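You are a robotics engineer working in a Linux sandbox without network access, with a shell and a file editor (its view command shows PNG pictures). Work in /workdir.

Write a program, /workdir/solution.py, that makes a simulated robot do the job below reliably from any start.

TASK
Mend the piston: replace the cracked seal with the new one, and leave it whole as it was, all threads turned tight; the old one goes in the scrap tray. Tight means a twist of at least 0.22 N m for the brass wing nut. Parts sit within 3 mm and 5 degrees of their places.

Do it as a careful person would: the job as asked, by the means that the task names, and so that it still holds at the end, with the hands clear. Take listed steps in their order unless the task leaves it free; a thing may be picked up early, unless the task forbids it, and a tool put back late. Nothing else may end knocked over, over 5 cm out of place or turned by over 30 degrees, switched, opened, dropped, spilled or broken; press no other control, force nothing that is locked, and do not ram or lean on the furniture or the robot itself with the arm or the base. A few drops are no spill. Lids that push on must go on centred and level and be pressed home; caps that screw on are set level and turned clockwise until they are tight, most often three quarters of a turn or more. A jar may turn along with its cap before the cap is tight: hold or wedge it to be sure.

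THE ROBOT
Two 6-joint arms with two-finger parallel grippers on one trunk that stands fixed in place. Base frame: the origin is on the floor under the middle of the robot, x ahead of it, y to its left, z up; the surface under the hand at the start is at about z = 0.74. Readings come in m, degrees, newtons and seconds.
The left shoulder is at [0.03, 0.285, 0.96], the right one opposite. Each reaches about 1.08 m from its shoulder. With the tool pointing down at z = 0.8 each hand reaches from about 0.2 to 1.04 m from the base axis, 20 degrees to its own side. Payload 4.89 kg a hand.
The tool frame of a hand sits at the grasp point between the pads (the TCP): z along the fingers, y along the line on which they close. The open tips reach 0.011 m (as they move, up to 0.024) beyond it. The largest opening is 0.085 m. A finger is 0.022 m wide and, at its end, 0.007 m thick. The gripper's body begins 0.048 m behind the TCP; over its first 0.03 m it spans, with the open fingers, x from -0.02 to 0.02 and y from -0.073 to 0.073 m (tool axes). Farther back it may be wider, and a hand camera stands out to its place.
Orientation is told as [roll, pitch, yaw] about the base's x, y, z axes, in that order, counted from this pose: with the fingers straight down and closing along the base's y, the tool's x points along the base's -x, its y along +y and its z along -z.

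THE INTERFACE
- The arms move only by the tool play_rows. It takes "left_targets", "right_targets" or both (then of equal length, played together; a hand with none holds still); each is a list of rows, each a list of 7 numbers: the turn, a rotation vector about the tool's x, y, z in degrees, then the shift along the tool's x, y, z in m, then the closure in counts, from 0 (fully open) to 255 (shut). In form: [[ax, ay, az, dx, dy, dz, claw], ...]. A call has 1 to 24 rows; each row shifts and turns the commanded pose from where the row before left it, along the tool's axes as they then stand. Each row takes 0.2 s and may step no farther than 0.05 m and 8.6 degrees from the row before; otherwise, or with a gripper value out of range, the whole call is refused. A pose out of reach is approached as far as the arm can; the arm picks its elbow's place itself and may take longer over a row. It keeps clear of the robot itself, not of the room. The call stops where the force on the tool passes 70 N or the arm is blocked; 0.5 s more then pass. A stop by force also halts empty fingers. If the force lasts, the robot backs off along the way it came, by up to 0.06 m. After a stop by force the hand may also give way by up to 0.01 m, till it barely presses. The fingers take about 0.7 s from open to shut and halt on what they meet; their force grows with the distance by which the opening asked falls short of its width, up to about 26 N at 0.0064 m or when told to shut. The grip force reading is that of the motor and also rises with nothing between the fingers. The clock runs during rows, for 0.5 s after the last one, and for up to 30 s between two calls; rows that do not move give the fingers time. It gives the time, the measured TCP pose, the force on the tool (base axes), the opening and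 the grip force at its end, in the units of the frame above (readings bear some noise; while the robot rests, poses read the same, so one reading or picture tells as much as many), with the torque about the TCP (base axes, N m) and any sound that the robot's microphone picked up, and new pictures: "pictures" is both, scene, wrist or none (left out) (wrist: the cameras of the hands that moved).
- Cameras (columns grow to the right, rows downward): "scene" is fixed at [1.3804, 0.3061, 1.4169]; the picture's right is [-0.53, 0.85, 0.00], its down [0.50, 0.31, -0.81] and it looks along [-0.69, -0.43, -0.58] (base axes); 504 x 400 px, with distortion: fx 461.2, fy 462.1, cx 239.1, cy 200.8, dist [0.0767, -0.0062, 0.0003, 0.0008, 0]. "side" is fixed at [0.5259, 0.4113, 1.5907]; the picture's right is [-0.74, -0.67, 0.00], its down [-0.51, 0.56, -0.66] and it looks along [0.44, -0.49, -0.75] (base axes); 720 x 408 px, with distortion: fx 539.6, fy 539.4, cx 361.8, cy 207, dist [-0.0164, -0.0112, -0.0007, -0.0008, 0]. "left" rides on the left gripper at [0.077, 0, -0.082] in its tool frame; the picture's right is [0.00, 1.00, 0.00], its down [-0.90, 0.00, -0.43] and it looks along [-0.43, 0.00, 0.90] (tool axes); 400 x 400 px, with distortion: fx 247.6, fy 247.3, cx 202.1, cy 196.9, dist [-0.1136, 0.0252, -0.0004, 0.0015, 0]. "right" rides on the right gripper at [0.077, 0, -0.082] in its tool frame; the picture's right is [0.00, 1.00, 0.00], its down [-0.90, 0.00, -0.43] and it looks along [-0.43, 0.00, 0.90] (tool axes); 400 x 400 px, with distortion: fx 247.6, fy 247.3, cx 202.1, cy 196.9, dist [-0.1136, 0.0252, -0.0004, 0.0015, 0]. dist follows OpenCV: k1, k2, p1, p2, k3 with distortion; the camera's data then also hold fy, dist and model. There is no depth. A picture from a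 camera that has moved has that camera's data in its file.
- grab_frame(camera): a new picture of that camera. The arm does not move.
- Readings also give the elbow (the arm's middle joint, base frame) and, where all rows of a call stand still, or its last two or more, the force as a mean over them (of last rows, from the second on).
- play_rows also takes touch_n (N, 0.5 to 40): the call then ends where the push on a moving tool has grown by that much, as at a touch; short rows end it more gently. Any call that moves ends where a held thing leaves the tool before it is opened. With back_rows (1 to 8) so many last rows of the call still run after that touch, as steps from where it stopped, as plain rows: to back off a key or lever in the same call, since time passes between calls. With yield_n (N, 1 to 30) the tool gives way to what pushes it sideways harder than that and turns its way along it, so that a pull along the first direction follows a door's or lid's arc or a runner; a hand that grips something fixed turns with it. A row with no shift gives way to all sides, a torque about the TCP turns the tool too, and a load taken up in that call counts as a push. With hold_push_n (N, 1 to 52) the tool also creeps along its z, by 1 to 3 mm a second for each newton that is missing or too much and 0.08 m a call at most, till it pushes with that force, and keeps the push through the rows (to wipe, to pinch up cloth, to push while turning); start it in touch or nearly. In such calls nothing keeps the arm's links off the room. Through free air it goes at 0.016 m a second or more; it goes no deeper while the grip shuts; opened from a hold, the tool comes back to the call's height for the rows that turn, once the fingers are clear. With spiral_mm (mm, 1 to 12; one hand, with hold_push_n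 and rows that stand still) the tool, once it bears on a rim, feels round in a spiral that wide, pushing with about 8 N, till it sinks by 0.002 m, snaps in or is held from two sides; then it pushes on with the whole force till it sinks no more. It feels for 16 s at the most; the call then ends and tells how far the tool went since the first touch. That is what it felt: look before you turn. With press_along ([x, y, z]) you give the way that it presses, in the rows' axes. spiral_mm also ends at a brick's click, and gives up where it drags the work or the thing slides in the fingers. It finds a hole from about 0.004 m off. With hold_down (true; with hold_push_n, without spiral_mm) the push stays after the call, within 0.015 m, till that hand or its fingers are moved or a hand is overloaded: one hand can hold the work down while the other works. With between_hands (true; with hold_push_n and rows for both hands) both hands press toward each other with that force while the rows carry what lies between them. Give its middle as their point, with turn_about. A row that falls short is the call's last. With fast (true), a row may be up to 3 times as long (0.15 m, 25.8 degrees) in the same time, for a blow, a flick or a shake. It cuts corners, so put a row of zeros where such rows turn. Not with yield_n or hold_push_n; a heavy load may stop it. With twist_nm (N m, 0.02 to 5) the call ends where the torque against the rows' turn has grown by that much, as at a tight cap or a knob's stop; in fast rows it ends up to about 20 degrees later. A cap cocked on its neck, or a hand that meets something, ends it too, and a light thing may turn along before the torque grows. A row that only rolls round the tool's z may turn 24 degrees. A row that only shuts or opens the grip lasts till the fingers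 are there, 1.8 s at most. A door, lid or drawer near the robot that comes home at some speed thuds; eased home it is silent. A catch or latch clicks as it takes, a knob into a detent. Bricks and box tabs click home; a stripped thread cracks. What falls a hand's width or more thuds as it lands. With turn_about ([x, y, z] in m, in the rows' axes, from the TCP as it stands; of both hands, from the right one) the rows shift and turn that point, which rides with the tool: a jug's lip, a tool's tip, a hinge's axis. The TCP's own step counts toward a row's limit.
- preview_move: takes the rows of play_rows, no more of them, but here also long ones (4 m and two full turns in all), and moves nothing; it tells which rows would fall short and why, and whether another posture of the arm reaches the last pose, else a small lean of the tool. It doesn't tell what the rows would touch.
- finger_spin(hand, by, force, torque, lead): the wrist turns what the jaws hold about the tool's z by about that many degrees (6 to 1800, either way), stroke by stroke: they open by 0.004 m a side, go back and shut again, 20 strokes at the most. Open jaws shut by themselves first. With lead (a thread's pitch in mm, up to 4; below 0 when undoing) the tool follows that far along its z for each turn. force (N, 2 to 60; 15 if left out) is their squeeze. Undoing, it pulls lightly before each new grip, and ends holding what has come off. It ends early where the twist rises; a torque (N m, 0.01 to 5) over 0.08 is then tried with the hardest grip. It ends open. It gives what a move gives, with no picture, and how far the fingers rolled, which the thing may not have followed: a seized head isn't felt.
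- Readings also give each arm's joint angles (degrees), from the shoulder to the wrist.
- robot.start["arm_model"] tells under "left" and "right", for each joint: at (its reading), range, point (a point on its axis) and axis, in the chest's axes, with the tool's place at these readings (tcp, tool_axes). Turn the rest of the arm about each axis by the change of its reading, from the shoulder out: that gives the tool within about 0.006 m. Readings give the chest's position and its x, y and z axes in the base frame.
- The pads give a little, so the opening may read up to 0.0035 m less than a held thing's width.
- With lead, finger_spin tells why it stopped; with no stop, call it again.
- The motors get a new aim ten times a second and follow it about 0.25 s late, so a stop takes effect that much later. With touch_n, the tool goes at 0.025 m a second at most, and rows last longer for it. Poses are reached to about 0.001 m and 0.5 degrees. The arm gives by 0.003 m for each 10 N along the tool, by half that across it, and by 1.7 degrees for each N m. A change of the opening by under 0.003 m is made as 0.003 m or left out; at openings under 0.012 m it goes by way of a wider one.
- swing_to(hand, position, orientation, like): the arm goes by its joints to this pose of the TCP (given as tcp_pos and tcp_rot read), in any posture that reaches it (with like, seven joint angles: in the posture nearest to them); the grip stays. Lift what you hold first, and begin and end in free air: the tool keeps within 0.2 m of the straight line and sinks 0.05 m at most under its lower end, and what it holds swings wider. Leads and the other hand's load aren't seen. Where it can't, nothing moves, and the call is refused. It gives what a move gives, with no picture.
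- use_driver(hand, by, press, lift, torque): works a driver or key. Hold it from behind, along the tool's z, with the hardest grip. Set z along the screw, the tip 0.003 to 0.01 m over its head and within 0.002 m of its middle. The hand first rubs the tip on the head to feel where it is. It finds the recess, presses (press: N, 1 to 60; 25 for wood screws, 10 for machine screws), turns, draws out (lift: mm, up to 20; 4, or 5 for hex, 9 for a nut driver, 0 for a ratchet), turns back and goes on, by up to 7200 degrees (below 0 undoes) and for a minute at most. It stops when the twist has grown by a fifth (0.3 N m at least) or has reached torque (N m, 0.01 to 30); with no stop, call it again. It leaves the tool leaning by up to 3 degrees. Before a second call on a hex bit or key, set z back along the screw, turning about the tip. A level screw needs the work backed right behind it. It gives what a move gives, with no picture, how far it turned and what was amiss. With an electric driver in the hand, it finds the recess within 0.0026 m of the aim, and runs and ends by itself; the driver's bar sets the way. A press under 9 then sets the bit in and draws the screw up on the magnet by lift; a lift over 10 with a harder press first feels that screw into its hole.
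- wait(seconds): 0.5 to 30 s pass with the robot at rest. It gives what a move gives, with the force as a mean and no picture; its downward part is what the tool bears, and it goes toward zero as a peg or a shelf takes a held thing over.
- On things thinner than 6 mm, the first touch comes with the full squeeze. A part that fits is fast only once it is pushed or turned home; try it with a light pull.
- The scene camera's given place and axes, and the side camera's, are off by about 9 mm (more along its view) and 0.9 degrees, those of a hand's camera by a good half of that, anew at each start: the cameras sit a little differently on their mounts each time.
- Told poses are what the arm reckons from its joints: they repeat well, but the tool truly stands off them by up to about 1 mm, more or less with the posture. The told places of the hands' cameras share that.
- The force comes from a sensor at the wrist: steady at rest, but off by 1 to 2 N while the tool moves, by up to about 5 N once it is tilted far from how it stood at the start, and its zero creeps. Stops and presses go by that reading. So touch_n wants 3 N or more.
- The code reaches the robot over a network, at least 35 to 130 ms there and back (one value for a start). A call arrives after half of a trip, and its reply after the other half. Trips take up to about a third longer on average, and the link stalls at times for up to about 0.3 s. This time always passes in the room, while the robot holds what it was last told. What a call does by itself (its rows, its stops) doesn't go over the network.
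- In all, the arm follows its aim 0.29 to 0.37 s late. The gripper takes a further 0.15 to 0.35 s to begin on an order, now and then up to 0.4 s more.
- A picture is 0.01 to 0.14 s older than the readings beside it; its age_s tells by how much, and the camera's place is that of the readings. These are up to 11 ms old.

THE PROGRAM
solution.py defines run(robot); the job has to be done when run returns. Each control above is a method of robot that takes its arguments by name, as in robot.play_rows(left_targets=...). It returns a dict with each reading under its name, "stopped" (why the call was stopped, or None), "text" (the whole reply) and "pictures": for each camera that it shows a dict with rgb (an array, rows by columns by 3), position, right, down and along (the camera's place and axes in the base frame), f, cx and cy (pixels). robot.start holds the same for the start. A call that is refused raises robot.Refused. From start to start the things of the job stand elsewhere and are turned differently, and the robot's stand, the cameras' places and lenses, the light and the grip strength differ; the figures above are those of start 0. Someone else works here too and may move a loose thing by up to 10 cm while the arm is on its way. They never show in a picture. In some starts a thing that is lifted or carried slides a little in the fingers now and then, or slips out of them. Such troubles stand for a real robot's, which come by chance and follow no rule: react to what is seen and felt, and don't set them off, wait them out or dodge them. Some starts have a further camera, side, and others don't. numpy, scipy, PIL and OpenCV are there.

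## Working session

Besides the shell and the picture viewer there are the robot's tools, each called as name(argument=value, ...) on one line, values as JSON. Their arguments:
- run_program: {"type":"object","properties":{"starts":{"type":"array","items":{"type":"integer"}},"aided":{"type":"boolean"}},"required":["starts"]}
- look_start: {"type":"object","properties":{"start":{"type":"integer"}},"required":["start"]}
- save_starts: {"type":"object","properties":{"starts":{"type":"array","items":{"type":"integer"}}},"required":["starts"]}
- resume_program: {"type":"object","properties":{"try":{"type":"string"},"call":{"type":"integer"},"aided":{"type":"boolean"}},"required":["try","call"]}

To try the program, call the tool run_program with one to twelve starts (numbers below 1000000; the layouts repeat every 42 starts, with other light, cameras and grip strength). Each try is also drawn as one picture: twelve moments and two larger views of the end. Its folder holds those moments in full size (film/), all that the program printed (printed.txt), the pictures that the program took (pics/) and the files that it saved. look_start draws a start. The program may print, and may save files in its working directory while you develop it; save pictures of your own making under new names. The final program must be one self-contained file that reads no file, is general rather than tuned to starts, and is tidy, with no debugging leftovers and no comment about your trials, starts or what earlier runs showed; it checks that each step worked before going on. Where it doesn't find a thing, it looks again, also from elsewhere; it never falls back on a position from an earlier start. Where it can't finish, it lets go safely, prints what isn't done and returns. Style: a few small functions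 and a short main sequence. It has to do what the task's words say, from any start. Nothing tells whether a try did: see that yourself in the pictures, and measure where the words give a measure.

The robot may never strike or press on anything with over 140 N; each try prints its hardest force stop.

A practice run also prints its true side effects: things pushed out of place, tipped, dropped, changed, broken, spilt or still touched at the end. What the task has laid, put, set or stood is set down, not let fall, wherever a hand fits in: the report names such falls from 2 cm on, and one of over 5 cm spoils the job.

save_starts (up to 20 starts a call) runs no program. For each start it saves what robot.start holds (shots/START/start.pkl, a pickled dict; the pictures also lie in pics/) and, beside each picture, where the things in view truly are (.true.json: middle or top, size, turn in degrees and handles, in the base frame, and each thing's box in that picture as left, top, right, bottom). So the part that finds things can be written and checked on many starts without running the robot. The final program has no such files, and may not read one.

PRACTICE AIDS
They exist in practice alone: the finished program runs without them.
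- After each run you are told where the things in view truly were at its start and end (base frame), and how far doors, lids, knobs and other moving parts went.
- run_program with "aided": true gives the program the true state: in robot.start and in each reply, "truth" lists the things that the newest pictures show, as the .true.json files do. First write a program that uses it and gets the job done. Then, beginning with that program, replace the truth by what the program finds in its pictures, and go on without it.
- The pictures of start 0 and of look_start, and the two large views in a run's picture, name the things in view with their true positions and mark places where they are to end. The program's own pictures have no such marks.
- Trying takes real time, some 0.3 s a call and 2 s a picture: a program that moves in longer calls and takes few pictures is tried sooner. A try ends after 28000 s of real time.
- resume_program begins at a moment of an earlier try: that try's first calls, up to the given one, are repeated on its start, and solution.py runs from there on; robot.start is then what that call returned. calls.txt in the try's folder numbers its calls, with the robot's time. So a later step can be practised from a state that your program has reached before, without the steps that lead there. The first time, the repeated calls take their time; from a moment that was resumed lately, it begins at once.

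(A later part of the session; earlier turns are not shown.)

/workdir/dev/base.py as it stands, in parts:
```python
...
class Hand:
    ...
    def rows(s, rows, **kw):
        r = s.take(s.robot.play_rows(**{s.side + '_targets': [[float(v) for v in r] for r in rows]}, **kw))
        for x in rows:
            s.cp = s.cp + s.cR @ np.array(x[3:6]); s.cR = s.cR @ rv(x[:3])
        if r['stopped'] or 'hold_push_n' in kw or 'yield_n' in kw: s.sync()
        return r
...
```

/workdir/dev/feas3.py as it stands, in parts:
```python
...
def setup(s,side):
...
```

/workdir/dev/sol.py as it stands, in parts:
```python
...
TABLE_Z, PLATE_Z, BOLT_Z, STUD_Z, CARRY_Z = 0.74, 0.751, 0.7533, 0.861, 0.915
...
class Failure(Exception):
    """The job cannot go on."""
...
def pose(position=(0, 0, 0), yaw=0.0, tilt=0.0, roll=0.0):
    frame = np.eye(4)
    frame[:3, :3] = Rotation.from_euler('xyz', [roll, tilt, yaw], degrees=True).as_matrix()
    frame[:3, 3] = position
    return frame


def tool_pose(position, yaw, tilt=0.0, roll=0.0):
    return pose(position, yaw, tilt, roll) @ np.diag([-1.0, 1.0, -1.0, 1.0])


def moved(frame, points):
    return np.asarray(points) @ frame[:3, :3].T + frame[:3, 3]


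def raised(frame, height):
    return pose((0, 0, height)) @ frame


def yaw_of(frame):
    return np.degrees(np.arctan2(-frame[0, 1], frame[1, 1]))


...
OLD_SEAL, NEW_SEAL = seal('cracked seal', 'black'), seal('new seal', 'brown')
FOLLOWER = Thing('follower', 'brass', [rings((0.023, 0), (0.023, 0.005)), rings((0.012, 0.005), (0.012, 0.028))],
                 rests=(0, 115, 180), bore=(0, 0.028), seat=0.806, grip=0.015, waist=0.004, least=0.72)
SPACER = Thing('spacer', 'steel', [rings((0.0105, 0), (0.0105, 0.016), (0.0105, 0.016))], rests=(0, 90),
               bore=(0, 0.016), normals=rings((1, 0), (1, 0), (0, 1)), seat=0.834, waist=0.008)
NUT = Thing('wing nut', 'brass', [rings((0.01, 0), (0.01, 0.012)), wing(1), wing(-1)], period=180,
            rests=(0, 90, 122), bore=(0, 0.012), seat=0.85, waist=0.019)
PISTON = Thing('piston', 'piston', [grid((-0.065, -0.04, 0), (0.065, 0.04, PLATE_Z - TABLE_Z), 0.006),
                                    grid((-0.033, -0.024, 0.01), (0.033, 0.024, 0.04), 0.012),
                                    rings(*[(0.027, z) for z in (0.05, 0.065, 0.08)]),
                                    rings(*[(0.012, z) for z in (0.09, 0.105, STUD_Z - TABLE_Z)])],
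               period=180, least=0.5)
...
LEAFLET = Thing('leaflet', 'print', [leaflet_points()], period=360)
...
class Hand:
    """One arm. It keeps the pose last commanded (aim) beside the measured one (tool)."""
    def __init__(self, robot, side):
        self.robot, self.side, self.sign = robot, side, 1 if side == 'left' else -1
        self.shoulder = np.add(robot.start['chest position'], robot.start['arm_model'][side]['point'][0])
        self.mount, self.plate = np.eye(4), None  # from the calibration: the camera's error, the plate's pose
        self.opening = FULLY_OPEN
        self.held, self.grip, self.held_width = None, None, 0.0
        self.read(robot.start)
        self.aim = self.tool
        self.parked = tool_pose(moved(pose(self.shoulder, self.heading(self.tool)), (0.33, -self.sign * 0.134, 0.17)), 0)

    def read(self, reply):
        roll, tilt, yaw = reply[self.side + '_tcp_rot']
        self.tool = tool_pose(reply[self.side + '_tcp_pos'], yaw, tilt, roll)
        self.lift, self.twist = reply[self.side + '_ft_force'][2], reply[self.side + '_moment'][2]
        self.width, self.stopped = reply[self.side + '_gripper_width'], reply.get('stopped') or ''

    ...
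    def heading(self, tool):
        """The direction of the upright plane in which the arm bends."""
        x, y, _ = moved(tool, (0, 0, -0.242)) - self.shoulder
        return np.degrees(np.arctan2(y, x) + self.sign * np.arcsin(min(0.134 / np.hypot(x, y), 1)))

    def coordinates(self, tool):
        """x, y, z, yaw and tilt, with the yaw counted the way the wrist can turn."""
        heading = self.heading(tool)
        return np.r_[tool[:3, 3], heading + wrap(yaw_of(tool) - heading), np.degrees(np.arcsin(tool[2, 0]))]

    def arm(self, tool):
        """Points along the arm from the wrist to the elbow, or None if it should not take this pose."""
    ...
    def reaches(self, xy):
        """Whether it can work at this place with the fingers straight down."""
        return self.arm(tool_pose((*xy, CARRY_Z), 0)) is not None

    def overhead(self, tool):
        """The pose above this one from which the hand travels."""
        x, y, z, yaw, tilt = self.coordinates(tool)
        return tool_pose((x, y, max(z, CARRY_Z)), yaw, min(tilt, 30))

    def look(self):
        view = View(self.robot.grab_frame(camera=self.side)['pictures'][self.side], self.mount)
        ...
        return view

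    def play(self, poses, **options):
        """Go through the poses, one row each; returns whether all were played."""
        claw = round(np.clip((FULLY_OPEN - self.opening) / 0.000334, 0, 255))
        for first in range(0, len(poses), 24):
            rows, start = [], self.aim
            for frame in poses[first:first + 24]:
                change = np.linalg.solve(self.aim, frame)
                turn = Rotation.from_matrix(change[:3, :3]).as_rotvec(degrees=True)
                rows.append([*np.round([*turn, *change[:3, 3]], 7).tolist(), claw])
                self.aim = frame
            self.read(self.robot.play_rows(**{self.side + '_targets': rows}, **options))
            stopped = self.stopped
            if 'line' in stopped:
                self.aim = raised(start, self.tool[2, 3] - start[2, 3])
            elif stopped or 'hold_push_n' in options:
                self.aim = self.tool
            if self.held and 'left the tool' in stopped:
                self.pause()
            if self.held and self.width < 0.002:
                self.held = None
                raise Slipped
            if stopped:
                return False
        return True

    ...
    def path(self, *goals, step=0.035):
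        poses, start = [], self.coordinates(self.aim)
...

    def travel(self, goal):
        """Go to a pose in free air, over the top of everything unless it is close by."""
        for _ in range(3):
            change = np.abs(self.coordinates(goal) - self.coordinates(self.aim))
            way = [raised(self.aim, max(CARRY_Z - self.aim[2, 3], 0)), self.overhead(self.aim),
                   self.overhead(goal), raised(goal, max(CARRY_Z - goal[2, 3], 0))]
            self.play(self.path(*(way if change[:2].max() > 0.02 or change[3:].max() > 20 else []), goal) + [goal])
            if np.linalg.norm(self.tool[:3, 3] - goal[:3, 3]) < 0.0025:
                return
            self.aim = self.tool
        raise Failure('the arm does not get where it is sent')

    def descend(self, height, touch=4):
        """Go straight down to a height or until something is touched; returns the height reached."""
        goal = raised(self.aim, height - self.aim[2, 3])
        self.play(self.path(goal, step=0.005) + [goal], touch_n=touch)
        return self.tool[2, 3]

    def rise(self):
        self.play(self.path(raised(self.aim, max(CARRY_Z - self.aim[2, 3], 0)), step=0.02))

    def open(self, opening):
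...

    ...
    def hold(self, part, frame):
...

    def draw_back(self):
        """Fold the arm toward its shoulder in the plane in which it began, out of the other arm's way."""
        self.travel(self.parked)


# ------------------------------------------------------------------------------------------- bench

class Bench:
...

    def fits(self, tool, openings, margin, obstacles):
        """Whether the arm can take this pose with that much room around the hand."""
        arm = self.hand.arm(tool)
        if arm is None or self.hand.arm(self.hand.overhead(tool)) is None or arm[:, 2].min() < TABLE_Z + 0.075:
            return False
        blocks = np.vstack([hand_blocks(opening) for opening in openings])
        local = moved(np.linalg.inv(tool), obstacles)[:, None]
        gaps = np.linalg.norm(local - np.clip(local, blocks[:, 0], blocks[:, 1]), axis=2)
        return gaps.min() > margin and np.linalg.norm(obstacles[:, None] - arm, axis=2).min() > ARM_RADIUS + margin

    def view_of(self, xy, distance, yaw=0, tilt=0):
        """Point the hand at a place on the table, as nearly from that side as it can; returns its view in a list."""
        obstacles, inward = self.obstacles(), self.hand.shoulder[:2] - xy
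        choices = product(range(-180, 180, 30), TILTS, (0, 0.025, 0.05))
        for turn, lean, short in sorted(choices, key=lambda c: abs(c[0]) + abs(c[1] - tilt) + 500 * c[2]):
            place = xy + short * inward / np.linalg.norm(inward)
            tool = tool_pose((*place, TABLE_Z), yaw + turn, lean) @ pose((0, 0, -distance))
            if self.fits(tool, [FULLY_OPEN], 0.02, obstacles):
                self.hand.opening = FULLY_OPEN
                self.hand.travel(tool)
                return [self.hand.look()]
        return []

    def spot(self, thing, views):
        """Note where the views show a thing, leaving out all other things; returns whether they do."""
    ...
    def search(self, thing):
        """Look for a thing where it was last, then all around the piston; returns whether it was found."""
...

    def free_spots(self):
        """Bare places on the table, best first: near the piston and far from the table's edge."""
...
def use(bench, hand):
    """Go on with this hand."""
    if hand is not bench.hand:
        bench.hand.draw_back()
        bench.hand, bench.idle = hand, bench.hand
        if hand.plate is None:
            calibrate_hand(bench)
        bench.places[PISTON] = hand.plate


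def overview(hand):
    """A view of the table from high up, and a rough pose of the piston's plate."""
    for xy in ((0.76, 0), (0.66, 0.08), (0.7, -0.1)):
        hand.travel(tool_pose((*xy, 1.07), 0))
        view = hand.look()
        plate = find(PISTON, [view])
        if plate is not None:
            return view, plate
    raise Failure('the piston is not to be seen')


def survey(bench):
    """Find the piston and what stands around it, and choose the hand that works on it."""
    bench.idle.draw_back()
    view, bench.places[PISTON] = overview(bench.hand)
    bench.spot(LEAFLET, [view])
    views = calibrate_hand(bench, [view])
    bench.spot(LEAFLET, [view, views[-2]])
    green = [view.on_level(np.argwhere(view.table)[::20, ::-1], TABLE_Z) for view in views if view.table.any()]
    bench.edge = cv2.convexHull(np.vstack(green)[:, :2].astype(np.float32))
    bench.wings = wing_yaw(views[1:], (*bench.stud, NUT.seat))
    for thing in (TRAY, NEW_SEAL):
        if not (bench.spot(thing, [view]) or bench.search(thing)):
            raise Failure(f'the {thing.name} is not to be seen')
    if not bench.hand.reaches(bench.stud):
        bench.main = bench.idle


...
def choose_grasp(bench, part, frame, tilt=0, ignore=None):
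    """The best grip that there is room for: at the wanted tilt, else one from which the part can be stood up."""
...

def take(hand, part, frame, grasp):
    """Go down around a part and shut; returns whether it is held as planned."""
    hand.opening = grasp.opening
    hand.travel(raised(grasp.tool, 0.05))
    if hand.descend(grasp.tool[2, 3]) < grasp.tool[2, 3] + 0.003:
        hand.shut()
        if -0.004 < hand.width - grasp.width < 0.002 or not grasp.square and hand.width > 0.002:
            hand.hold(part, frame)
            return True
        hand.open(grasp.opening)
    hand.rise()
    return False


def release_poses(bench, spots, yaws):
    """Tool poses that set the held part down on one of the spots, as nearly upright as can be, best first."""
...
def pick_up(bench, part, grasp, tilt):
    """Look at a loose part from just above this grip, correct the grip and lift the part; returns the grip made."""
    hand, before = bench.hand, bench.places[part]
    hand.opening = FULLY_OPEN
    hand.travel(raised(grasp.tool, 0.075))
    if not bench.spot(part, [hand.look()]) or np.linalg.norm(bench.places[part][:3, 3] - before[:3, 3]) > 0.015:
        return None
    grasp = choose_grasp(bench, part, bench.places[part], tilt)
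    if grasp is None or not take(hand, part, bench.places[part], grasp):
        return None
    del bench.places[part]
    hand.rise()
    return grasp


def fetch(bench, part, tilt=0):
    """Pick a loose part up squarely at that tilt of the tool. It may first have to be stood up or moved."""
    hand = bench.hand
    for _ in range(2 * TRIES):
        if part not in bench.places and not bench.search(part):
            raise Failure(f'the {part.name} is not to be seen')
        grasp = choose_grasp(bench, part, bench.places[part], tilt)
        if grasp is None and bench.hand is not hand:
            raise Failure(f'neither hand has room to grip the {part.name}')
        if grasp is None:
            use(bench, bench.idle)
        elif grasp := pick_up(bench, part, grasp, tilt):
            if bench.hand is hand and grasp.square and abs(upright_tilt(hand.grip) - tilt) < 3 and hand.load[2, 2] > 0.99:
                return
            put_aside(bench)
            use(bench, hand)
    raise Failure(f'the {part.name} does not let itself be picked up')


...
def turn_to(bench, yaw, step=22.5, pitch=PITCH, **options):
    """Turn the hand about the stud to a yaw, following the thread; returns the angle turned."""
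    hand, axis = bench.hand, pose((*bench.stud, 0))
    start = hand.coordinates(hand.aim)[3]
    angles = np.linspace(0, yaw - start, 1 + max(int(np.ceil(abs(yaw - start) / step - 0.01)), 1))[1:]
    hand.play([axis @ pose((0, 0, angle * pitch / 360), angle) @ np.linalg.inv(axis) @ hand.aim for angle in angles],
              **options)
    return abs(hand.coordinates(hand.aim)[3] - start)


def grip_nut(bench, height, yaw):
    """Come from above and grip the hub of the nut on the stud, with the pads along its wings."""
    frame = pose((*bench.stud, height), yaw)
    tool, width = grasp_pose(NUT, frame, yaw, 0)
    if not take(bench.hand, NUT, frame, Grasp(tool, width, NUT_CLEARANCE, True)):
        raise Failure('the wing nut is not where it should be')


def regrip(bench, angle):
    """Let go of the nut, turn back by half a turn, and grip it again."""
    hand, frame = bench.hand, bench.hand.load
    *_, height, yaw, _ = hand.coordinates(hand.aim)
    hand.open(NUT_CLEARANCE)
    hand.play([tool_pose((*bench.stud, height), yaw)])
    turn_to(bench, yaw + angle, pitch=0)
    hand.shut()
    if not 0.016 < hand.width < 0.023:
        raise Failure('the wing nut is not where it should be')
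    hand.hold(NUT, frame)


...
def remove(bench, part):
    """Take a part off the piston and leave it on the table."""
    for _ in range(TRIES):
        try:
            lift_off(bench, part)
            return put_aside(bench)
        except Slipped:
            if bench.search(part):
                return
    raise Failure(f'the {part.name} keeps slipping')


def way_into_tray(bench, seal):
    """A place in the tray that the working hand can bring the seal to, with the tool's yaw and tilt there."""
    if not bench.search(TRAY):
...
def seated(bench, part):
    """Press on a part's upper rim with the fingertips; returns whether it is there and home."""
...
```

```bash
cd /workdir; cp dev/sol.py dev/sol_v1.py; python3 - <<'EOF'
s=open('dev/sol.py').read()
def rep(a,b,n=1):
    global s
    assert s.count(a)>=1,a
    if n: assert s.count(a)==n,(a,s.count(a))
    s=s.replace(a,b)
rep('''                turn = Rotation.from_matrix(change[:3, :3]).as_rotvec(degrees=True)
                rows.append([*np.round([*turn, *change[:3, 3]], 7).tolist(), claw])
                self.aim = frame
''','''                turn = Rotation.from_matrix(change[:3, :3]).as_rotvec(degrees=True).round(1)
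                change[:3] = np.c_[Rotation.from_rotvec(turn, degrees=True).as_matrix(), change[:3, 3].round(4)]
                rows.append([*turn.tolist(), *change[:3, 3].tolist(), claw])
                self.aim = self.aim @ change  # rows count in 0.1 mm and 0.1 degrees; the next one makes up the rest
''')
a=s.index('    def travel(self, goal):'); b=s.index('    def descend(self')
s=s[:a]+s[b:]
a=s.index('    def draw_back(self):'); b=s.index('# ------------------------------------------------------------------------------------------- bench')
s=s[:a].rstrip()+'\n\n\n'+s[b:]
rep('''    def view_of(self, xy''','''    def route(self, goal):
        """Poses that lead to a goal: over low things unless it is close by, around tall ones, and within reach."""
        hand, obstacles = self.hand, self.obstacles()
        change = np.abs(hand.coordinates(goal) - hand.coordinates(hand.aim))
        if change[:2].max() < 0.02 and change[3:].max() < 20:
            return hand.path(goal)
        tall, routes = obstacles[obstacles[:, 2] > STUD_Z + 0.005], []
        ends = hand.overhead(hand.aim), hand.overhead(goal)
        for pull, lift in sorted(product((0, 0.1, 0.2, 0.3), (0, 0.06, 0.14)), key=sum):
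            detour = [pose((*pull * (hand.shoulder[:2] - end[:2, 3]), lift * (end[2, 3] < 1))) @ end for end in ends]
            poses = hand.path(lifted(hand.aim), ends[0], *detour, ends[1], lifted(goal), goal)
            routes.append((sum(not self.fits(tool, [hand.width, hand.opening], 0.01, tall) for tool in poses), poses))
            if routes[-1][0] == 0:
                break
        return min(routes, key=lambda route: route[0])[1]

    def travel(self, goal):
        """Go to a pose in free air and see to it that the tool gets there."""
        for tolerance in (0.0013, 0.002, 0.003):
            self.hand.play(self.route(goal) + [goal])
            if np.linalg.norm(self.hand.tool[:3, 3] - goal[:3, 3]) < tolerance:
                return
            self.hand.aim = self.hand.tool
        raise Failure('the arm does not get where it is sent')

    def view_of(self, xy''')
rep('''def yaw_of(frame):''','''def lifted(frame):
    return raised(frame, max(CARRY_Z - frame[2, 3], 0))


def yaw_of(frame):''')
rep("self.play(self.path(raised(self.aim, max(CARRY_Z - self.aim[2, 3], 0)), step=0.02))","self.play(self.path(lifted(self.aim), step=0.02))")
rep("self.hand.travel(tool)","self.travel(tool)")
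rep("bench.hand.draw_back()","bench.travel(bench.hand.parked)")
rep("bench.idle.draw_back()","bench.idle.play(bench.idle.path(bench.idle.parked))")
rep("    hand.draw_back()","    bench.travel(hand.parked)")
rep("hand.travel(","bench.travel(",0)
rep('''def overview(hand):''','''def overview(bench):''')
rep('''        view = hand.look()
        plate''','''        view = bench.hand.look()
        plate''')
rep("overview(bench.hand)","overview(bench)")
rep("    bench.spot(LEAFLET, [view, views[-2]])\n","    bench.spot(LEAFLET, [view])\n")
rep('''def take(hand, part, frame, grasp):
    """Go down around a part and shut; returns whether it is held as planned."""
''','''def take(bench, part, frame, grasp):
    """Go down around a part and shut; returns whether it is held as planned."""
    hand = bench.hand
''')
rep("take(hand, part, bench.places[part], grasp)","take(bench, part, bench.places[part], grasp)")
rep("take(bench.hand, ","take(bench, ",2)
rep('''    hand, axis = bench.hand, pose((*bench.stud, 0))
    start = hand.coordinates(hand.aim)[3]
    angles = np.linspace(0, yaw - start, 1 + max(int(np.ceil(abs(yaw - start) / step - 0.01)), 1))[1:]
''','''    hand = bench.hand
    axis, start = pose((*bench.stud - hand.aim[:2, 3], 0)) @ hand.aim, hand.coordinates(hand.aim)[3]
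    angles = np.linspace(0, start - yaw, 1 + max(int(np.ceil(abs(yaw - start) / step - 0.01)), 1))[1:]
''')
rep("    hand.play([tool_pose((*bench.stud, height), yaw)])\n","    bench.travel(tool_pose((*bench.stud, height), yaw))\n")
rep('''        self.parked = tool_pose(moved(pose(self.shoulder, self.heading(self.tool)), (0.33, -self.sign * 0.134, 0.17)), 0)
''','''        plane = pose(self.shoulder, self.heading(self.tool))
        self.parked = tool_pose(moved(plane, (0.33, -self.sign * 0.134, 0.17)), 0)  # folded, out of the other's way
''')
rep('''        except Slipped:
            if not bench.search(part) and part is not NUT and seated(bench, part):
                return
''','''        except Slipped:
            if bench.search(part):
                continue
            if part is NUT:
                remove(bench, part)
            elif seated(bench, part):
                return
''')
open('dev/sol.py','w').write(s)
EOF
grep -n "travel\|draw_back" dev/sol.py
```

```text
409:        """The pose above this one from which the hand travels."""
535:    def travel(self, goal):
553:                self.travel(tool)
607:        bench.travel(bench.hand.parked)
617:        bench.travel(tool_pose((*xy, 1.07), 0))
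692:    bench.travel(raised(grasp.tool, 0.05))
723:            bench.travel(raised(tool, 0.035))
741:    bench.travel(raised(grasp.tool, 0.075))
800:    bench.travel(tool_pose((*bench.stud, height), yaw))
927:    bench.travel(tool_pose((*bench.stud, STUD_Z + 0.008), yaw) @ pose(-hand.grip[:3, 3]))
949:    bench.travel(tool_pose((*bench.stud, CARRY_Z), 0))
982:    bench.travel(hand.parked)
```

```bash
cd /workdir; cat > dev/feas4.py <<'EOF'
from feas3 import *
for s in range(42):
    b,c,L=setup(s,'left'); t0=time.time(); out=[s]
    def travel(goal,name=''):
        h=b.hand; ps=b.route(goal); ob=b.obstacles(); tall=ob[ob[:,2]>STUD_Z+0.005]
        bad=[(h.arm(p) is None) for p in ps if not b.fits(p,[h.width,h.opening],0.005,tall)]
        if bad: out.append('%s:%d/%d(reach %d)'%(name,len(bad),len(ps),sum(bad)))
        h.aim=h.tool=goal
    b.travel=lambda g: travel(g,'view'); Hand.look=lambda self: None
    b.search=lambda t: b.view_of(b.places[t][:2,3],0.2)
    b.idle.aim=b.idle.parked
    b.hand.aim=tool_pose((0.76,0,1.07),0)
    def cal():
        for turn,tilt in ((90,0),(0,0),(-90,0),(-90,-20)): assert b.view_of(c,0.18,turn,tilt)
    def swap(): travel(b.hand.parked,'park'); b.hand,b.idle=b.idle,b.hand; out.append('SWAP'); cal()
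    cal()
    if not b.hand.reaches(c): swap()
    h=b.hand
    def grab(g,p,fr):
        h=b.hand; h.opening=g.opening; travel(raised(g.tool,0.05),'take '+p.name); h.tool=g.tool; h.width=g.width; h.opening=0; h.hold(p,fr); h.aim=lifted(g.tool)
    def off(p,tilt=0):
        fr=pose((*c,p.seat)); g=choose_grasp(b,p,fr,tilt,ignore=PISTON); grab(g,p,fr); return g
    def aside(p):
        h=b.hand; sp=b.free_spots(); xy,t=next(release_poses(b,sp,range(-180,180,15))); travel(raised(t,0.035),'aside '+p.name); b.places[p]=t@h.grip; h.aim=lifted(t)
    for p in (NUT,SPACER,FOLLOWER): off(p); aside(p)
    w=way_into_tray(b,OLD_SEAL)
    if w is None:
        off(OLD_SEAL); aside(OLD_SEAL); swap(); w=way_into_tray(b,OLD_SEAL); g=choose_grasp(b,OLD_SEAL,b.places[OLD_SEAL],w[2]); grab(g,OLD_SEAL,b.places.pop(OLD_SEAL))
    else: g=off(OLD_SEAL,w[2])
    x=next(release_poses(b,[w[0]],[w[1]]),None); travel(raised(x[1],0.035),'tray'); b.hand.aim=lifted(x[1]); b.view_of(w[0],0.2)
    if b.hand is not h: swap()
    for p in (NEW_SEAL,FOLLOWER,SPACER,NUT):
        g=choose_grasp(b,p,b.places[p])
        if g is None: swap(); g=choose_grasp(b,p,b.places[p]); grab(g,p,b.places.pop(p)); aside(p); swap(); g=choose_grasp(b,p,b.places[p])
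        grab(g,p,b.places.pop(p)); travel(tool_pose((*c,0.9),0),'stud')
    travel(h.parked,'park')
    print(*out,'%.1fs'%(time.time()-t0),flush=True)
EOF
python3 dev/feas4.py
```

```text
0 SWAP 0.8s
1 0.9s
2 1.0s
3 SWAP tray:5/47(reach 5) view:2/37(reach 2) 3.5s
4 1.1s
5 1.2s
6 1.1s
7 1.0s
8 1.3s
9 SWAP park:1/15(reach 1) 1.7s
10 1.2s
11 1.2s
12 1.2s
13 1.3s
14 park:1/16(reach 1) 1.3s
15 1.2s
16 1.2s
17 SWAP view:1/15(reach 1) park:2/17(reach 2) 1.0s
18 SWAP view:1/16(reach 1) park:2/17(reach 2) 2.3s
19 1.1s
20 1.1s
21 1.1s
22 SWAP 1.3s
23 1.3s
24 1.1s
25 1.2s
26 1.2s
27 1.1s
28 SWAP SWAP take cracked seal:4/27(reach 0) tray:1/17(reach 0) SWAP 4.1s
29 1.1s
30 1.0s
31 1.3s
32 SWAP view:1/16(reach 1) park:2/14(reach 2) SWAP 2.8s
33 SWAP 1.8s
34 1.0s
35 1.1s
36 1.0s
37 1.1s
38 1.0s
39 1.1s
40 0.6s
41 0.9s
```

```bash
cd /workdir; sed -e 's/for s in range(42):/for s in (3,28,17,32):/' -e "s/        h.aim=h.tool=goal/        for p in ps*bool(bad):\n            if not b.fits(p,[h.width,h.opening],0.005,tall): print(s,name,h.side,np.round(h.coordinates(p),3),'heading %.1f'%h.heading(p),h.arm(p) is None,[m for m in (0.004,0.002,0,-0.01,-0.02) if b.fits(p,[h.width,h.opening],m,tall)][:1],'| from',np.round(h.coordinates(h.aim),3),'to',np.round(h.coordinates(goal),3))\n        h.aim=h.tool=goal/" dev/feas4.py | sed 's/^from feas3 import \*/from feas3 import *; np.set_printoptions(suppress=True,linewidth=200)/' > dev/feas5.py; python3 dev/feas5.py
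```

```text
3 tray right [  0.803  -0.116   0.915 180.     30.   ] heading 14.9 True [] | from [  0.835  -0.068   0.915 -60.     30.   ] to [  0.989  -0.04    0.804 180.     30.   ]
3 tray right [  0.834  -0.103   0.915 180.     30.   ] heading 15.2 True [] | from [  0.835  -0.068   0.915 -60.     30.   ] to [  0.989  -0.04    0.804 180.     30.   ]
3 tray right [  0.865  -0.091   0.915 180.     30.   ] heading 15.5 True [] | from [  0.835  -0.068   0.915 -60.     30.   ] to [  0.989  -0.04    0.804 180.     30.   ]
3 tray right [  0.896  -0.078   0.915 180.     30.   ] heading 15.8 True [] | from [  0.835  -0.068   0.915 -60.     30.   ] to [  0.989  -0.04    0.804 180.     30.   ]
3 tray right [  0.927  -0.065   0.915 180.     30.   ] heading 16.1 True [] | from [  0.835  -0.068   0.915 -60.     30.   ] to [  0.989  -0.04    0.804 180.     30.   ]
3 view right [  0.927  -0.065   0.915 180.     30.   ] heading 16.1 True [] | from [  0.989  -0.04    0.915 180.     30.   ] to [  0.93   -0.04    0.928   0.    -20.   ]
3 view right [  0.896  -0.078   0.915 180.     30.   ] heading 15.8 True [] | from [  0.989  -0.04    0.915 180.     30.   ] to [  0.93   -0.04    0.928   0.    -20.   ]
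3 SWAP tray:5/47(reach 5) view:2/37(reach 2) 3.4s
28 take cracked seal left [  0.534  -0.129   0.915  -0.    -35.   ] heading -46.5 False [-0.02] | from [  0.925  -0.04    0.921   0.    -25.   ] to [  0.579  -0.18    0.815  -0.    -35.   ]
28 take cracked seal left [  0.556  -0.154   0.915  -0.    -35.   ] heading -46.7 False [] | from [  0.925  -0.04    0.921   0.    -25.   ] to [  0.579  -0.18    0.815  -0.    -35.   ]
28 take cracked seal left [  0.579  -0.18    0.915  -0.    -35.   ] heading -46.8 False [] | from [  0.925  -0.04    0.921   0.    -25.   ] to [  0.579  -0.18    0.815  -0.    -35.   ]
28 take cracked seal left [  0.579  -0.18    0.882  -0.    -35.   ] heading -46.8 False [-0.02] | from [  0.925  -0.04    0.921   0.    -25.   ] to [  0.579  -0.18    0.815  -0.    -35.   ]
28 tray left [  0.61   -0.169   0.915  -2.308 -35.   ] heading -44.0 False [] | from [  0.579  -0.18    0.915  -0.    -35.   ] to [  0.988  -0.034   0.804 -30.    -35.   ]
28 SWAP SWAP take cracked seal:4/27(reach 0) tray:1/17(reach 0) SWAP 4.7s
17 view right [ 0.434 -0.32   1.116  6.     0.   ] heading -5.3 True [] | from [ 0.406 -0.335  1.13  -0.     0.   ] to [ 0.83 -0.11  0.92 90.    0.  ]
17 park right [ 0.432 -0.321  1.117 -0.     0.   ] heading -5.4 True [] | from [ 0.83 -0.11  0.9  -0.    0.  ] to [ 0.406 -0.335  1.13  -0.     0.   ]
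17 park right [ 0.406 -0.335  1.13  -0.     0.   ] heading -8.3 True [] | from [ 0.83 -0.11  0.9  -0.    0.  ] to [ 0.406 -0.335  1.13  -0.     0.   ]
17 SWAP view:1/15(reach 1) park:2/17(reach 2) 1.1s
32 view right [ 0.436 -0.336  1.119  6.429  0.   ] heading -7.8 True [] | from [ 0.41  -0.354  1.13  -0.     0.   ] to [ 0.78 -0.11  0.92 90.    0.  ]
32 park right [ 0.428 -0.33   1.115  0.     0.714] heading -6.9 True [] | from [ 0.663 -0.02   0.915  0.    10.   ] to [ 0.41  -0.354  1.13  -0.     0.   ]
32 park right [ 0.41  -0.354  1.13  -0.     0.   ] heading -11.4 True [] | from [ 0.663 -0.02   0.915  0.    10.   ] to [ 0.41  -0.354  1.13  -0.     0.   ]
32 SWAP view:1/16(reach 1) park:2/14(reach 2) SWAP 3.1s
```

```bash
cd /workdir; python3 - <<'EOF'
s=open('dev/sol.py').read()
def rep(a,b,n=1):
    global s
    assert s.count(a)>=1,a
    if n: assert s.count(a)==n,(a,s.count(a))
    s=s.replace(a,b)
rep('''    def fits(self, tool, openings, margin, obstacles):
        """Whether the arm can take this pose with that much room around the hand."""
        arm = self.hand.arm(tool)
        if arm is None or self.hand.arm(self.hand.overhead(tool)) is None or arm[:, 2].min() < TABLE_Z + 0.075:
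            return False
''','''    def fits(self, tool, *room):
        """Whether the arm can take this pose and come to it from above."""
        return all(self.clear(frame, *room) for frame in (tool, lifted(tool), self.hand.overhead(tool)))

    def clear(self, tool, openings, margin, obstacles):
        """Whether the arm can take this pose with that much room around the hand."""
        arm = self.hand.arm(tool)
        if arm is None or arm[:, 2].min() < TABLE_Z + 0.075:
            return False
''')
rep("not self.fits(tool, [hand.width, hand.opening], 0.01, tall)","not self.clear(tool, [hand.width, hand.opening], 0.01, tall)")
open('dev/sol.py','w').write(s)
EOF
sed -i 's/b.fits(p,/b.clear(p,/g' dev/feas4.py dev/feas5.py; python3 dev/feas4.py | grep -v '^[0-9]* [0-9.]*s$'; python3 dev/feas.py
```

```text
0 SWAP 0.9s
3 SWAP tray:5/47(reach 5) view:2/37(reach 2) 3.7s
9 SWAP park:1/15(reach 1) 1.7s
14 park:1/16(reach 1) 1.3s
17 SWAP view:1/15(reach 1) park:2/17(reach 2) 1.0s
18 SWAP view:1/16(reach 1) park:2/17(reach 2) 2.1s
22 SWAP 1.5s
28 SWAP SWAP SWAP 3.9s
32 SWAP view:1/16(reach 1) park:2/14(reach 2) SWAP 3.3s
33 SWAP 1.8s
0 right 13 noleaf (0.00 -0.12 y0 t0) (-0.15 -0.09 y0 t0) (0.00 0.12 y0 t0) grip  y0 t-25) tray (0.17 0.02 y30 t-25) y0 t0 o79 y0 t0 o50 y0 t0 o47 y0 t0 o46 0.6s
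1 left -25  (-0.15 0.03 y0 t0) (-0.06 -0.09 y0 t0) (0.00 0.12 y0 t0) grip  y0 t-25) tray (0.17 0.02 y-30 t-25) y0 t0 o79 y0 t0 o49 y0 t0 o47 y0 t0 o46 0.8s
2 left -18  (-0.15 -0.12 y0 t0) (-0.06 0.12 y0 t0) (-0.15 0.09 y0 t0) grip  y0 t-20) tray (0.18 0.03 y-60 t-20) y0 t0 o80 y0 t0 o50 y0 t0 o47 y0 t0 o45 0.5s
3 right 16  (-0.15 0.03 y0 t0) (-0.03 0.12 y0 t0) (-0.18 -0.06 y0 t0) grip y-60 t30) tray (0.16 0.02 y180 t30) y15 t-20 o79 y0 t0 o50 y0 t0 o47 y0 t0 o46 1.6s
4 left -22  (-0.03 -0.12 y0 t0) (-0.15 0.00 y0 t0) (-0.15 -0.09 y0 t0) grip  y0 t-25) tray (0.18 0.03 y-60 t-25) y15 t0 o79 y0 t0 o49 y0 t0 o47 y0 t0 o46 0.5s
5 left -22  (-0.15 0.00 y0 t0) (-0.06 0.12 y0 t0) (-0.12 0.06 y0 t0) grip  y0 t-25) tray (0.18 0.03 y-60 t-25) y0 t0 o79 y0 t0 o50 y0 t0 o46 y0 t0 o46 0.5s
6 left -22  (-0.15 0.03 y0 t0) (0.00 0.12 y0 t0) (-0.18 -0.06 y0 t0) grip  y0 t-25) tray (0.18 0.03 y-60 t-25) y0 t0 o79 y0 t0 o49 y0 t0 o46 y0 t0 o46 0.5s
7 left -28  (-0.12 0.03 y0 t0) (0.00 0.12 y0 t0) (-0.12 -0.03 y0 t0) grip  y0 t-35) tray (0.17 0.02 y-15 t-35) y0 t0 o79 y0 t0 o50 y0 t0 o47 y0 t0 o45 0.6s
8 left -28  (-0.15 0.03 y0 t0) (-0.21 -0.06 y0 t0) (0.06 0.12 y0 t0) grip  y0 t-35) tray (0.17 0.02 y-15 t-35) y0 t0 o80 y0 t0 o50 y0 t0 o47 y0 t0 o45 0.6s
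9 right 10  (-0.15 0.03 y0 t0) (0.03 0.12 y0 t0) (-0.24 0.09 y0 t0) grip  y0 t-10) tray (0.18 0.02 y0 t-10) y0 t0 o80 y0 t0 o49 y0 t0 o47 y0 t0 o46 0.7s
10 left -18  (-0.12 0.00 y0 t0) (-0.06 0.12 y0 t0) (0.03 0.12 y0 t0) grip  y0 t-20) tray (0.18 0.03 y-60 t-20) y0 t0 o80 y0 t0 o50 y0 t0 o47 y0 t0 o46 0.5s
11 left -25  (-0.15 0.00 y0 t0) (-0.12 -0.09 y0 t0) (0.03 0.12 y0 t0) grip  y0 t-25) tray (0.17 0.02 y-30 t-25) y0 t0 o79 y0 t0 o49 y0 t0 o47 y0 t0 o46 0.7s
12 left -28  (-0.15 -0.03 y0 t0) (-0.12 -0.12 y0 t0) (-0.12 0.03 y0 t0) grip  y0 t-35) tray (0.17 0.02 y-15 t-35) y0 t0 o80 y0 t0 o49 y0 t0 o47 y0 t0 o46 0.7s
13 left -25  (-0.15 -0.06 y0 t0) (-0.06 -0.09 y0 t0) (0.00 0.12 y0 t0) grip  y0 t-25) tray (0.17 0.02 y-30 t-25) y0 t0 o80 y0 t0 o49 y0 t0 o47 y0 t0 o46 0.6s
14 left -18  (-0.15 0.00 y0 t0) (-0.09 -0.12 y0 t0) (0.00 -0.12 y0 t0) grip  y0 t-20) tray (0.18 0.03 y-60 t-20) y0 t0 o79 y0 t0 o49 y0 t0 o46 y0 t0 o46 0.5s
15 left -25  (-0.12 0.00 y0 t0) (0.00 0.12 y0 t0) (-0.06 0.09 y0 t0) grip  y0 t-25) tray (0.17 0.02 y-30 t-25) y0 t0 o80 y0 t0 o50 y0 t0 o47 y0 t0 o46 0.6s
16 left -25  (-0.15 0.00 y0 t0) (-0.09 -0.09 y0 t0) (-0.18 -0.09 y0 t0) grip  y0 t-25) tray (0.17 0.02 y-30 t-25) y-30 t0 o80 y0 t0 o50 y0 t0 o47 y0 t0 o46 0.6s
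17 right 13 noleaf (0.00 -0.12 y0 t0) (-0.15 -0.09 y0 t0) (0.00 0.12 y0 t0) grip  y0 t-25) tray (0.17 0.02 y30 t-25) y0 t0 o79 y0 t0 o50 y0 t0 o47 y0 t0 o46 0.5s
18 right 13  (-0.15 0.00 y0 t0) (0.00 0.12 y0 t0) (-0.21 0.06 y0 t0) grip  y0 t-25) tray (0.17 0.02 y15 t-25) y0 t0 o80 y0 t0 o49 y0 t0 o47 y0 t0 o45 0.7s
19 left -25  (-0.18 -0.06 y0 t0) (-0.12 0.00 y0 t0) (0.00 0.12 y0 t0) grip  y0 t-25) tray (0.17 0.02 y-30 t-25) y0 t0 o80 y0 t0 o49 y0 t0 o47 y0 t0 o46 0.7s
20 left -25  (-0.15 -0.12 y0 t0) (0.00 0.12 y0 t0) (-0.09 0.12 y0 t0) grip  y0 t-25) tray (0.17 0.02 y-30 t-25) y0 t0 o80 y0 t0 o49 y0 t0 o47 y0 t0 o46 0.6s
21 left -18  (-0.15 0.03 y0 t0) (0.00 -0.12 y0 t0) (-0.06 0.12 y0 t0) grip  y0 t-20) tray (0.18 0.03 y-60 t-20) y0 t0 o80 y0 t0 o50 y0 t0 o46 y0 t0 o46 0.6s
22 right 13  (-0.15 -0.03 y0 t0) (-0.12 0.03 y0 t0) (0.00 0.12 y0 t0) grip  y0 t-25) tray (0.17 0.02 y30 t-25) y0 t0 o80 y0 t0 o50 y0 t0 o46 y0 t0 o46 0.7s
23 left -25  (-0.15 0.00 y0 t0) (-0.12 -0.09 y0 t0) (-0.12 0.06 y0 t0) grip  y0 t-25) tray (0.17 0.02 y-30 t-25) y0 t0 o79 y0 t0 o50 y0 t0 o47 y0 t0 o46 0.8s
24 left -22  (-0.12 -0.06 y0 t0) (0.00 0.12 y0 t0) (-0.09 0.12 y0 t0) grip  y0 t-25) tray (0.18 0.03 y-60 t-25) y0 t0 o80 y0 t0 o49 y0 t0 o46 y0 t0 o46 0.6s
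25 left -18  (-0.15 0.00 y0 t0) (-0.18 -0.09 y0 t0) (0.03 -0.09 y0 t0) grip  y0 t-20) tray (0.18 0.03 y-60 t-20) y0 t0 o79 y0 t0 o50 y0 t0 o47 y0 t0 o46 0.6s
26 left -25  (-0.15 0.03 y0 t0) (0.00 0.12 y0 t0) (-0.09 0.12 y0 t0) grip  y0 t-25) tray (0.17 0.02 y-30 t-25) y0 t0 o79 y0 t0 o49 y0 t0 o47 y0 t0 o46 0.5s
27 left -18  (-0.15 0.00 y0 t0) (-0.12 -0.09 y0 t0) (-0.03 -0.09 y0 t0) grip  y0 t-20) tray (0.18 0.03 y-60 t-20) y0 t0 o80 y0 t0 o50 y0 t0 o47 y0 t0 o46 0.5s
28 right 16  (-0.15 0.06 y0 t0) (-0.03 0.12 y0 t0) (-0.12 0.12 y0 t0) (-0.24 -0.12 y0 t0) SWAP grip -30 t-35) tray (0.16 0.03 y-30 t-35) SWAP y0 t0 o79 y0 t0 o49 y0 t0 o47 y0 t0 o46 2.6s
29 left -18  (0.00 -0.12 y0 t0) (-0.15 -0.03 y0 t0) (-0.12 -0.12 y0 t0) grip  y0 t-20) tray (0.18 0.03 y-60 t-20) y0 t0 o79 y0 t0 o49 y0 t0 o47 y0 t0 o45 0.6s
30 left -18  (-0.15 0.00 y0 t0) (-0.12 -0.06 y0 t0) (-0.03 0.09 y0 t0) grip  y0 t-20) tray (0.18 0.03 y-60 t-20) y0 t0 o79 y0 t0 o50 y0 t0 o47 y0 t0 o46 0.5s
31 left -22  (-0.15 0.00 y0 t0) (-0.12 -0.09 y0 t0) (-0.03 -0.09 y0 t0) grip  y0 t-25) tray (0.18 0.03 y-60 t-25) y30 t0 o79 y0 t0 o49 y0 t0 o46 y0 t0 o46 0.6s
32 left -28  (-0.15 0.00 y0 t0) (-0.09 -0.09 y0 t0) (0.00 0.12 y0 t0) grip  y0 t-35) tray (0.17 0.02 y-15 t-35) SWAP SWAP y90 t10 o80 y0 t0 o50 y0 t0 o47 y0 t0 o45 1.8s
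33 right 16  (-0.15 -0.03 y0 t0) (-0.12 -0.12 y0 t0) (-0.03 -0.12 y0 t0) grip  y0 t-30) tray (0.17 0.02 y30 t-30) y0 t0 o80 y0 t0 o50 y0 t0 o47 y0 t0 o45 1.0s
34 left -25  (-0.15 0.00 y0 t0) (0.03 0.12 y0 t0) (-0.18 0.09 y0 t0) grip  y0 t-25) tray (0.17 0.02 y-30 t-25) y0 t0 o80 y0 t0 o50 y0 t0 o47 y0 t0 o46 0.7s
35 left -18  (-0.03 -0.12 y0 t0) (-0.15 -0.12 y0 t0) (-0.06 0.12 y0 t0) grip  y0 t-20) tray (0.18 0.03 y-60 t-20) y0 t0 o80 y0 t0 o50 y0 t0 o46 y0 t0 o45 0.6s
36 left -25  (-0.12 -0.09 y0 t0) (0.00 0.12 y0 t0) (-0.09 0.12 y0 t0) grip  y0 t-25) tray (0.17 0.02 y-30 t-25) y0 t0 o80 y0 t0 o49 y0 t0 o47 y0 t0 o46 0.6s
37 left -25  (-0.15 0.00 y0 t0) (-0.12 -0.09 y0 t0) (0.03 0.12 y0 t0) grip  y0 t-25) tray (0.17 0.02 y-30 t-25) y-15 t0 o79 y0 t0 o49 y0 t0 o47 y0 t0 o46 0.6s
38 left -18  (-0.12 0.00 y0 t0) (-0.06 0.12 y0 t0) (-0.15 0.09 y0 t0) grip  y0 t-20) tray (0.18 0.03 y-60 t-20) y0 t0 o80 y0 t0 o50 y0 t0 o47 y0 t0 o46 0.5s
39 left -28  (-0.12 -0.06 y0 t0) (0.00 0.12 y0 t0) (-0.06 0.09 y0 t0) grip  y0 t-35) tray (0.17 0.02 y-15 t-35) y0 t0 o79 y0 t0 o50 y0 t0 o47 y0 t0 o46 0.8s
40 left -18 noleaf (-0.06 -0.12 y0 t0) (-0.15 0.00 y0 t0) (-0.18 -0.09 y0 t0) grip  y0 t-20) tray (0.18 0.03 y-60 t-20) y0 t-10 o80 y0 t0 o50 y0 t0 o47 y0 t0 o45 0.6s
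41 left -25  (-0.15 -0.06 y0 t0) (-0.12 0.00 y0 t0) (-0.06 -0.09 y0 t0) grip  y0 t-25) tray (0.17 0.02 y-30 t-25) y0 t0 o80 y0 t0 o50 y0 t0 o47 y0 t0 o46 0.7s
```

```bash
cd /workdir; cat dev/sol.py dev/wrap.py > solution.py; python3 -c "import solution"
```

```text
(no output)
```

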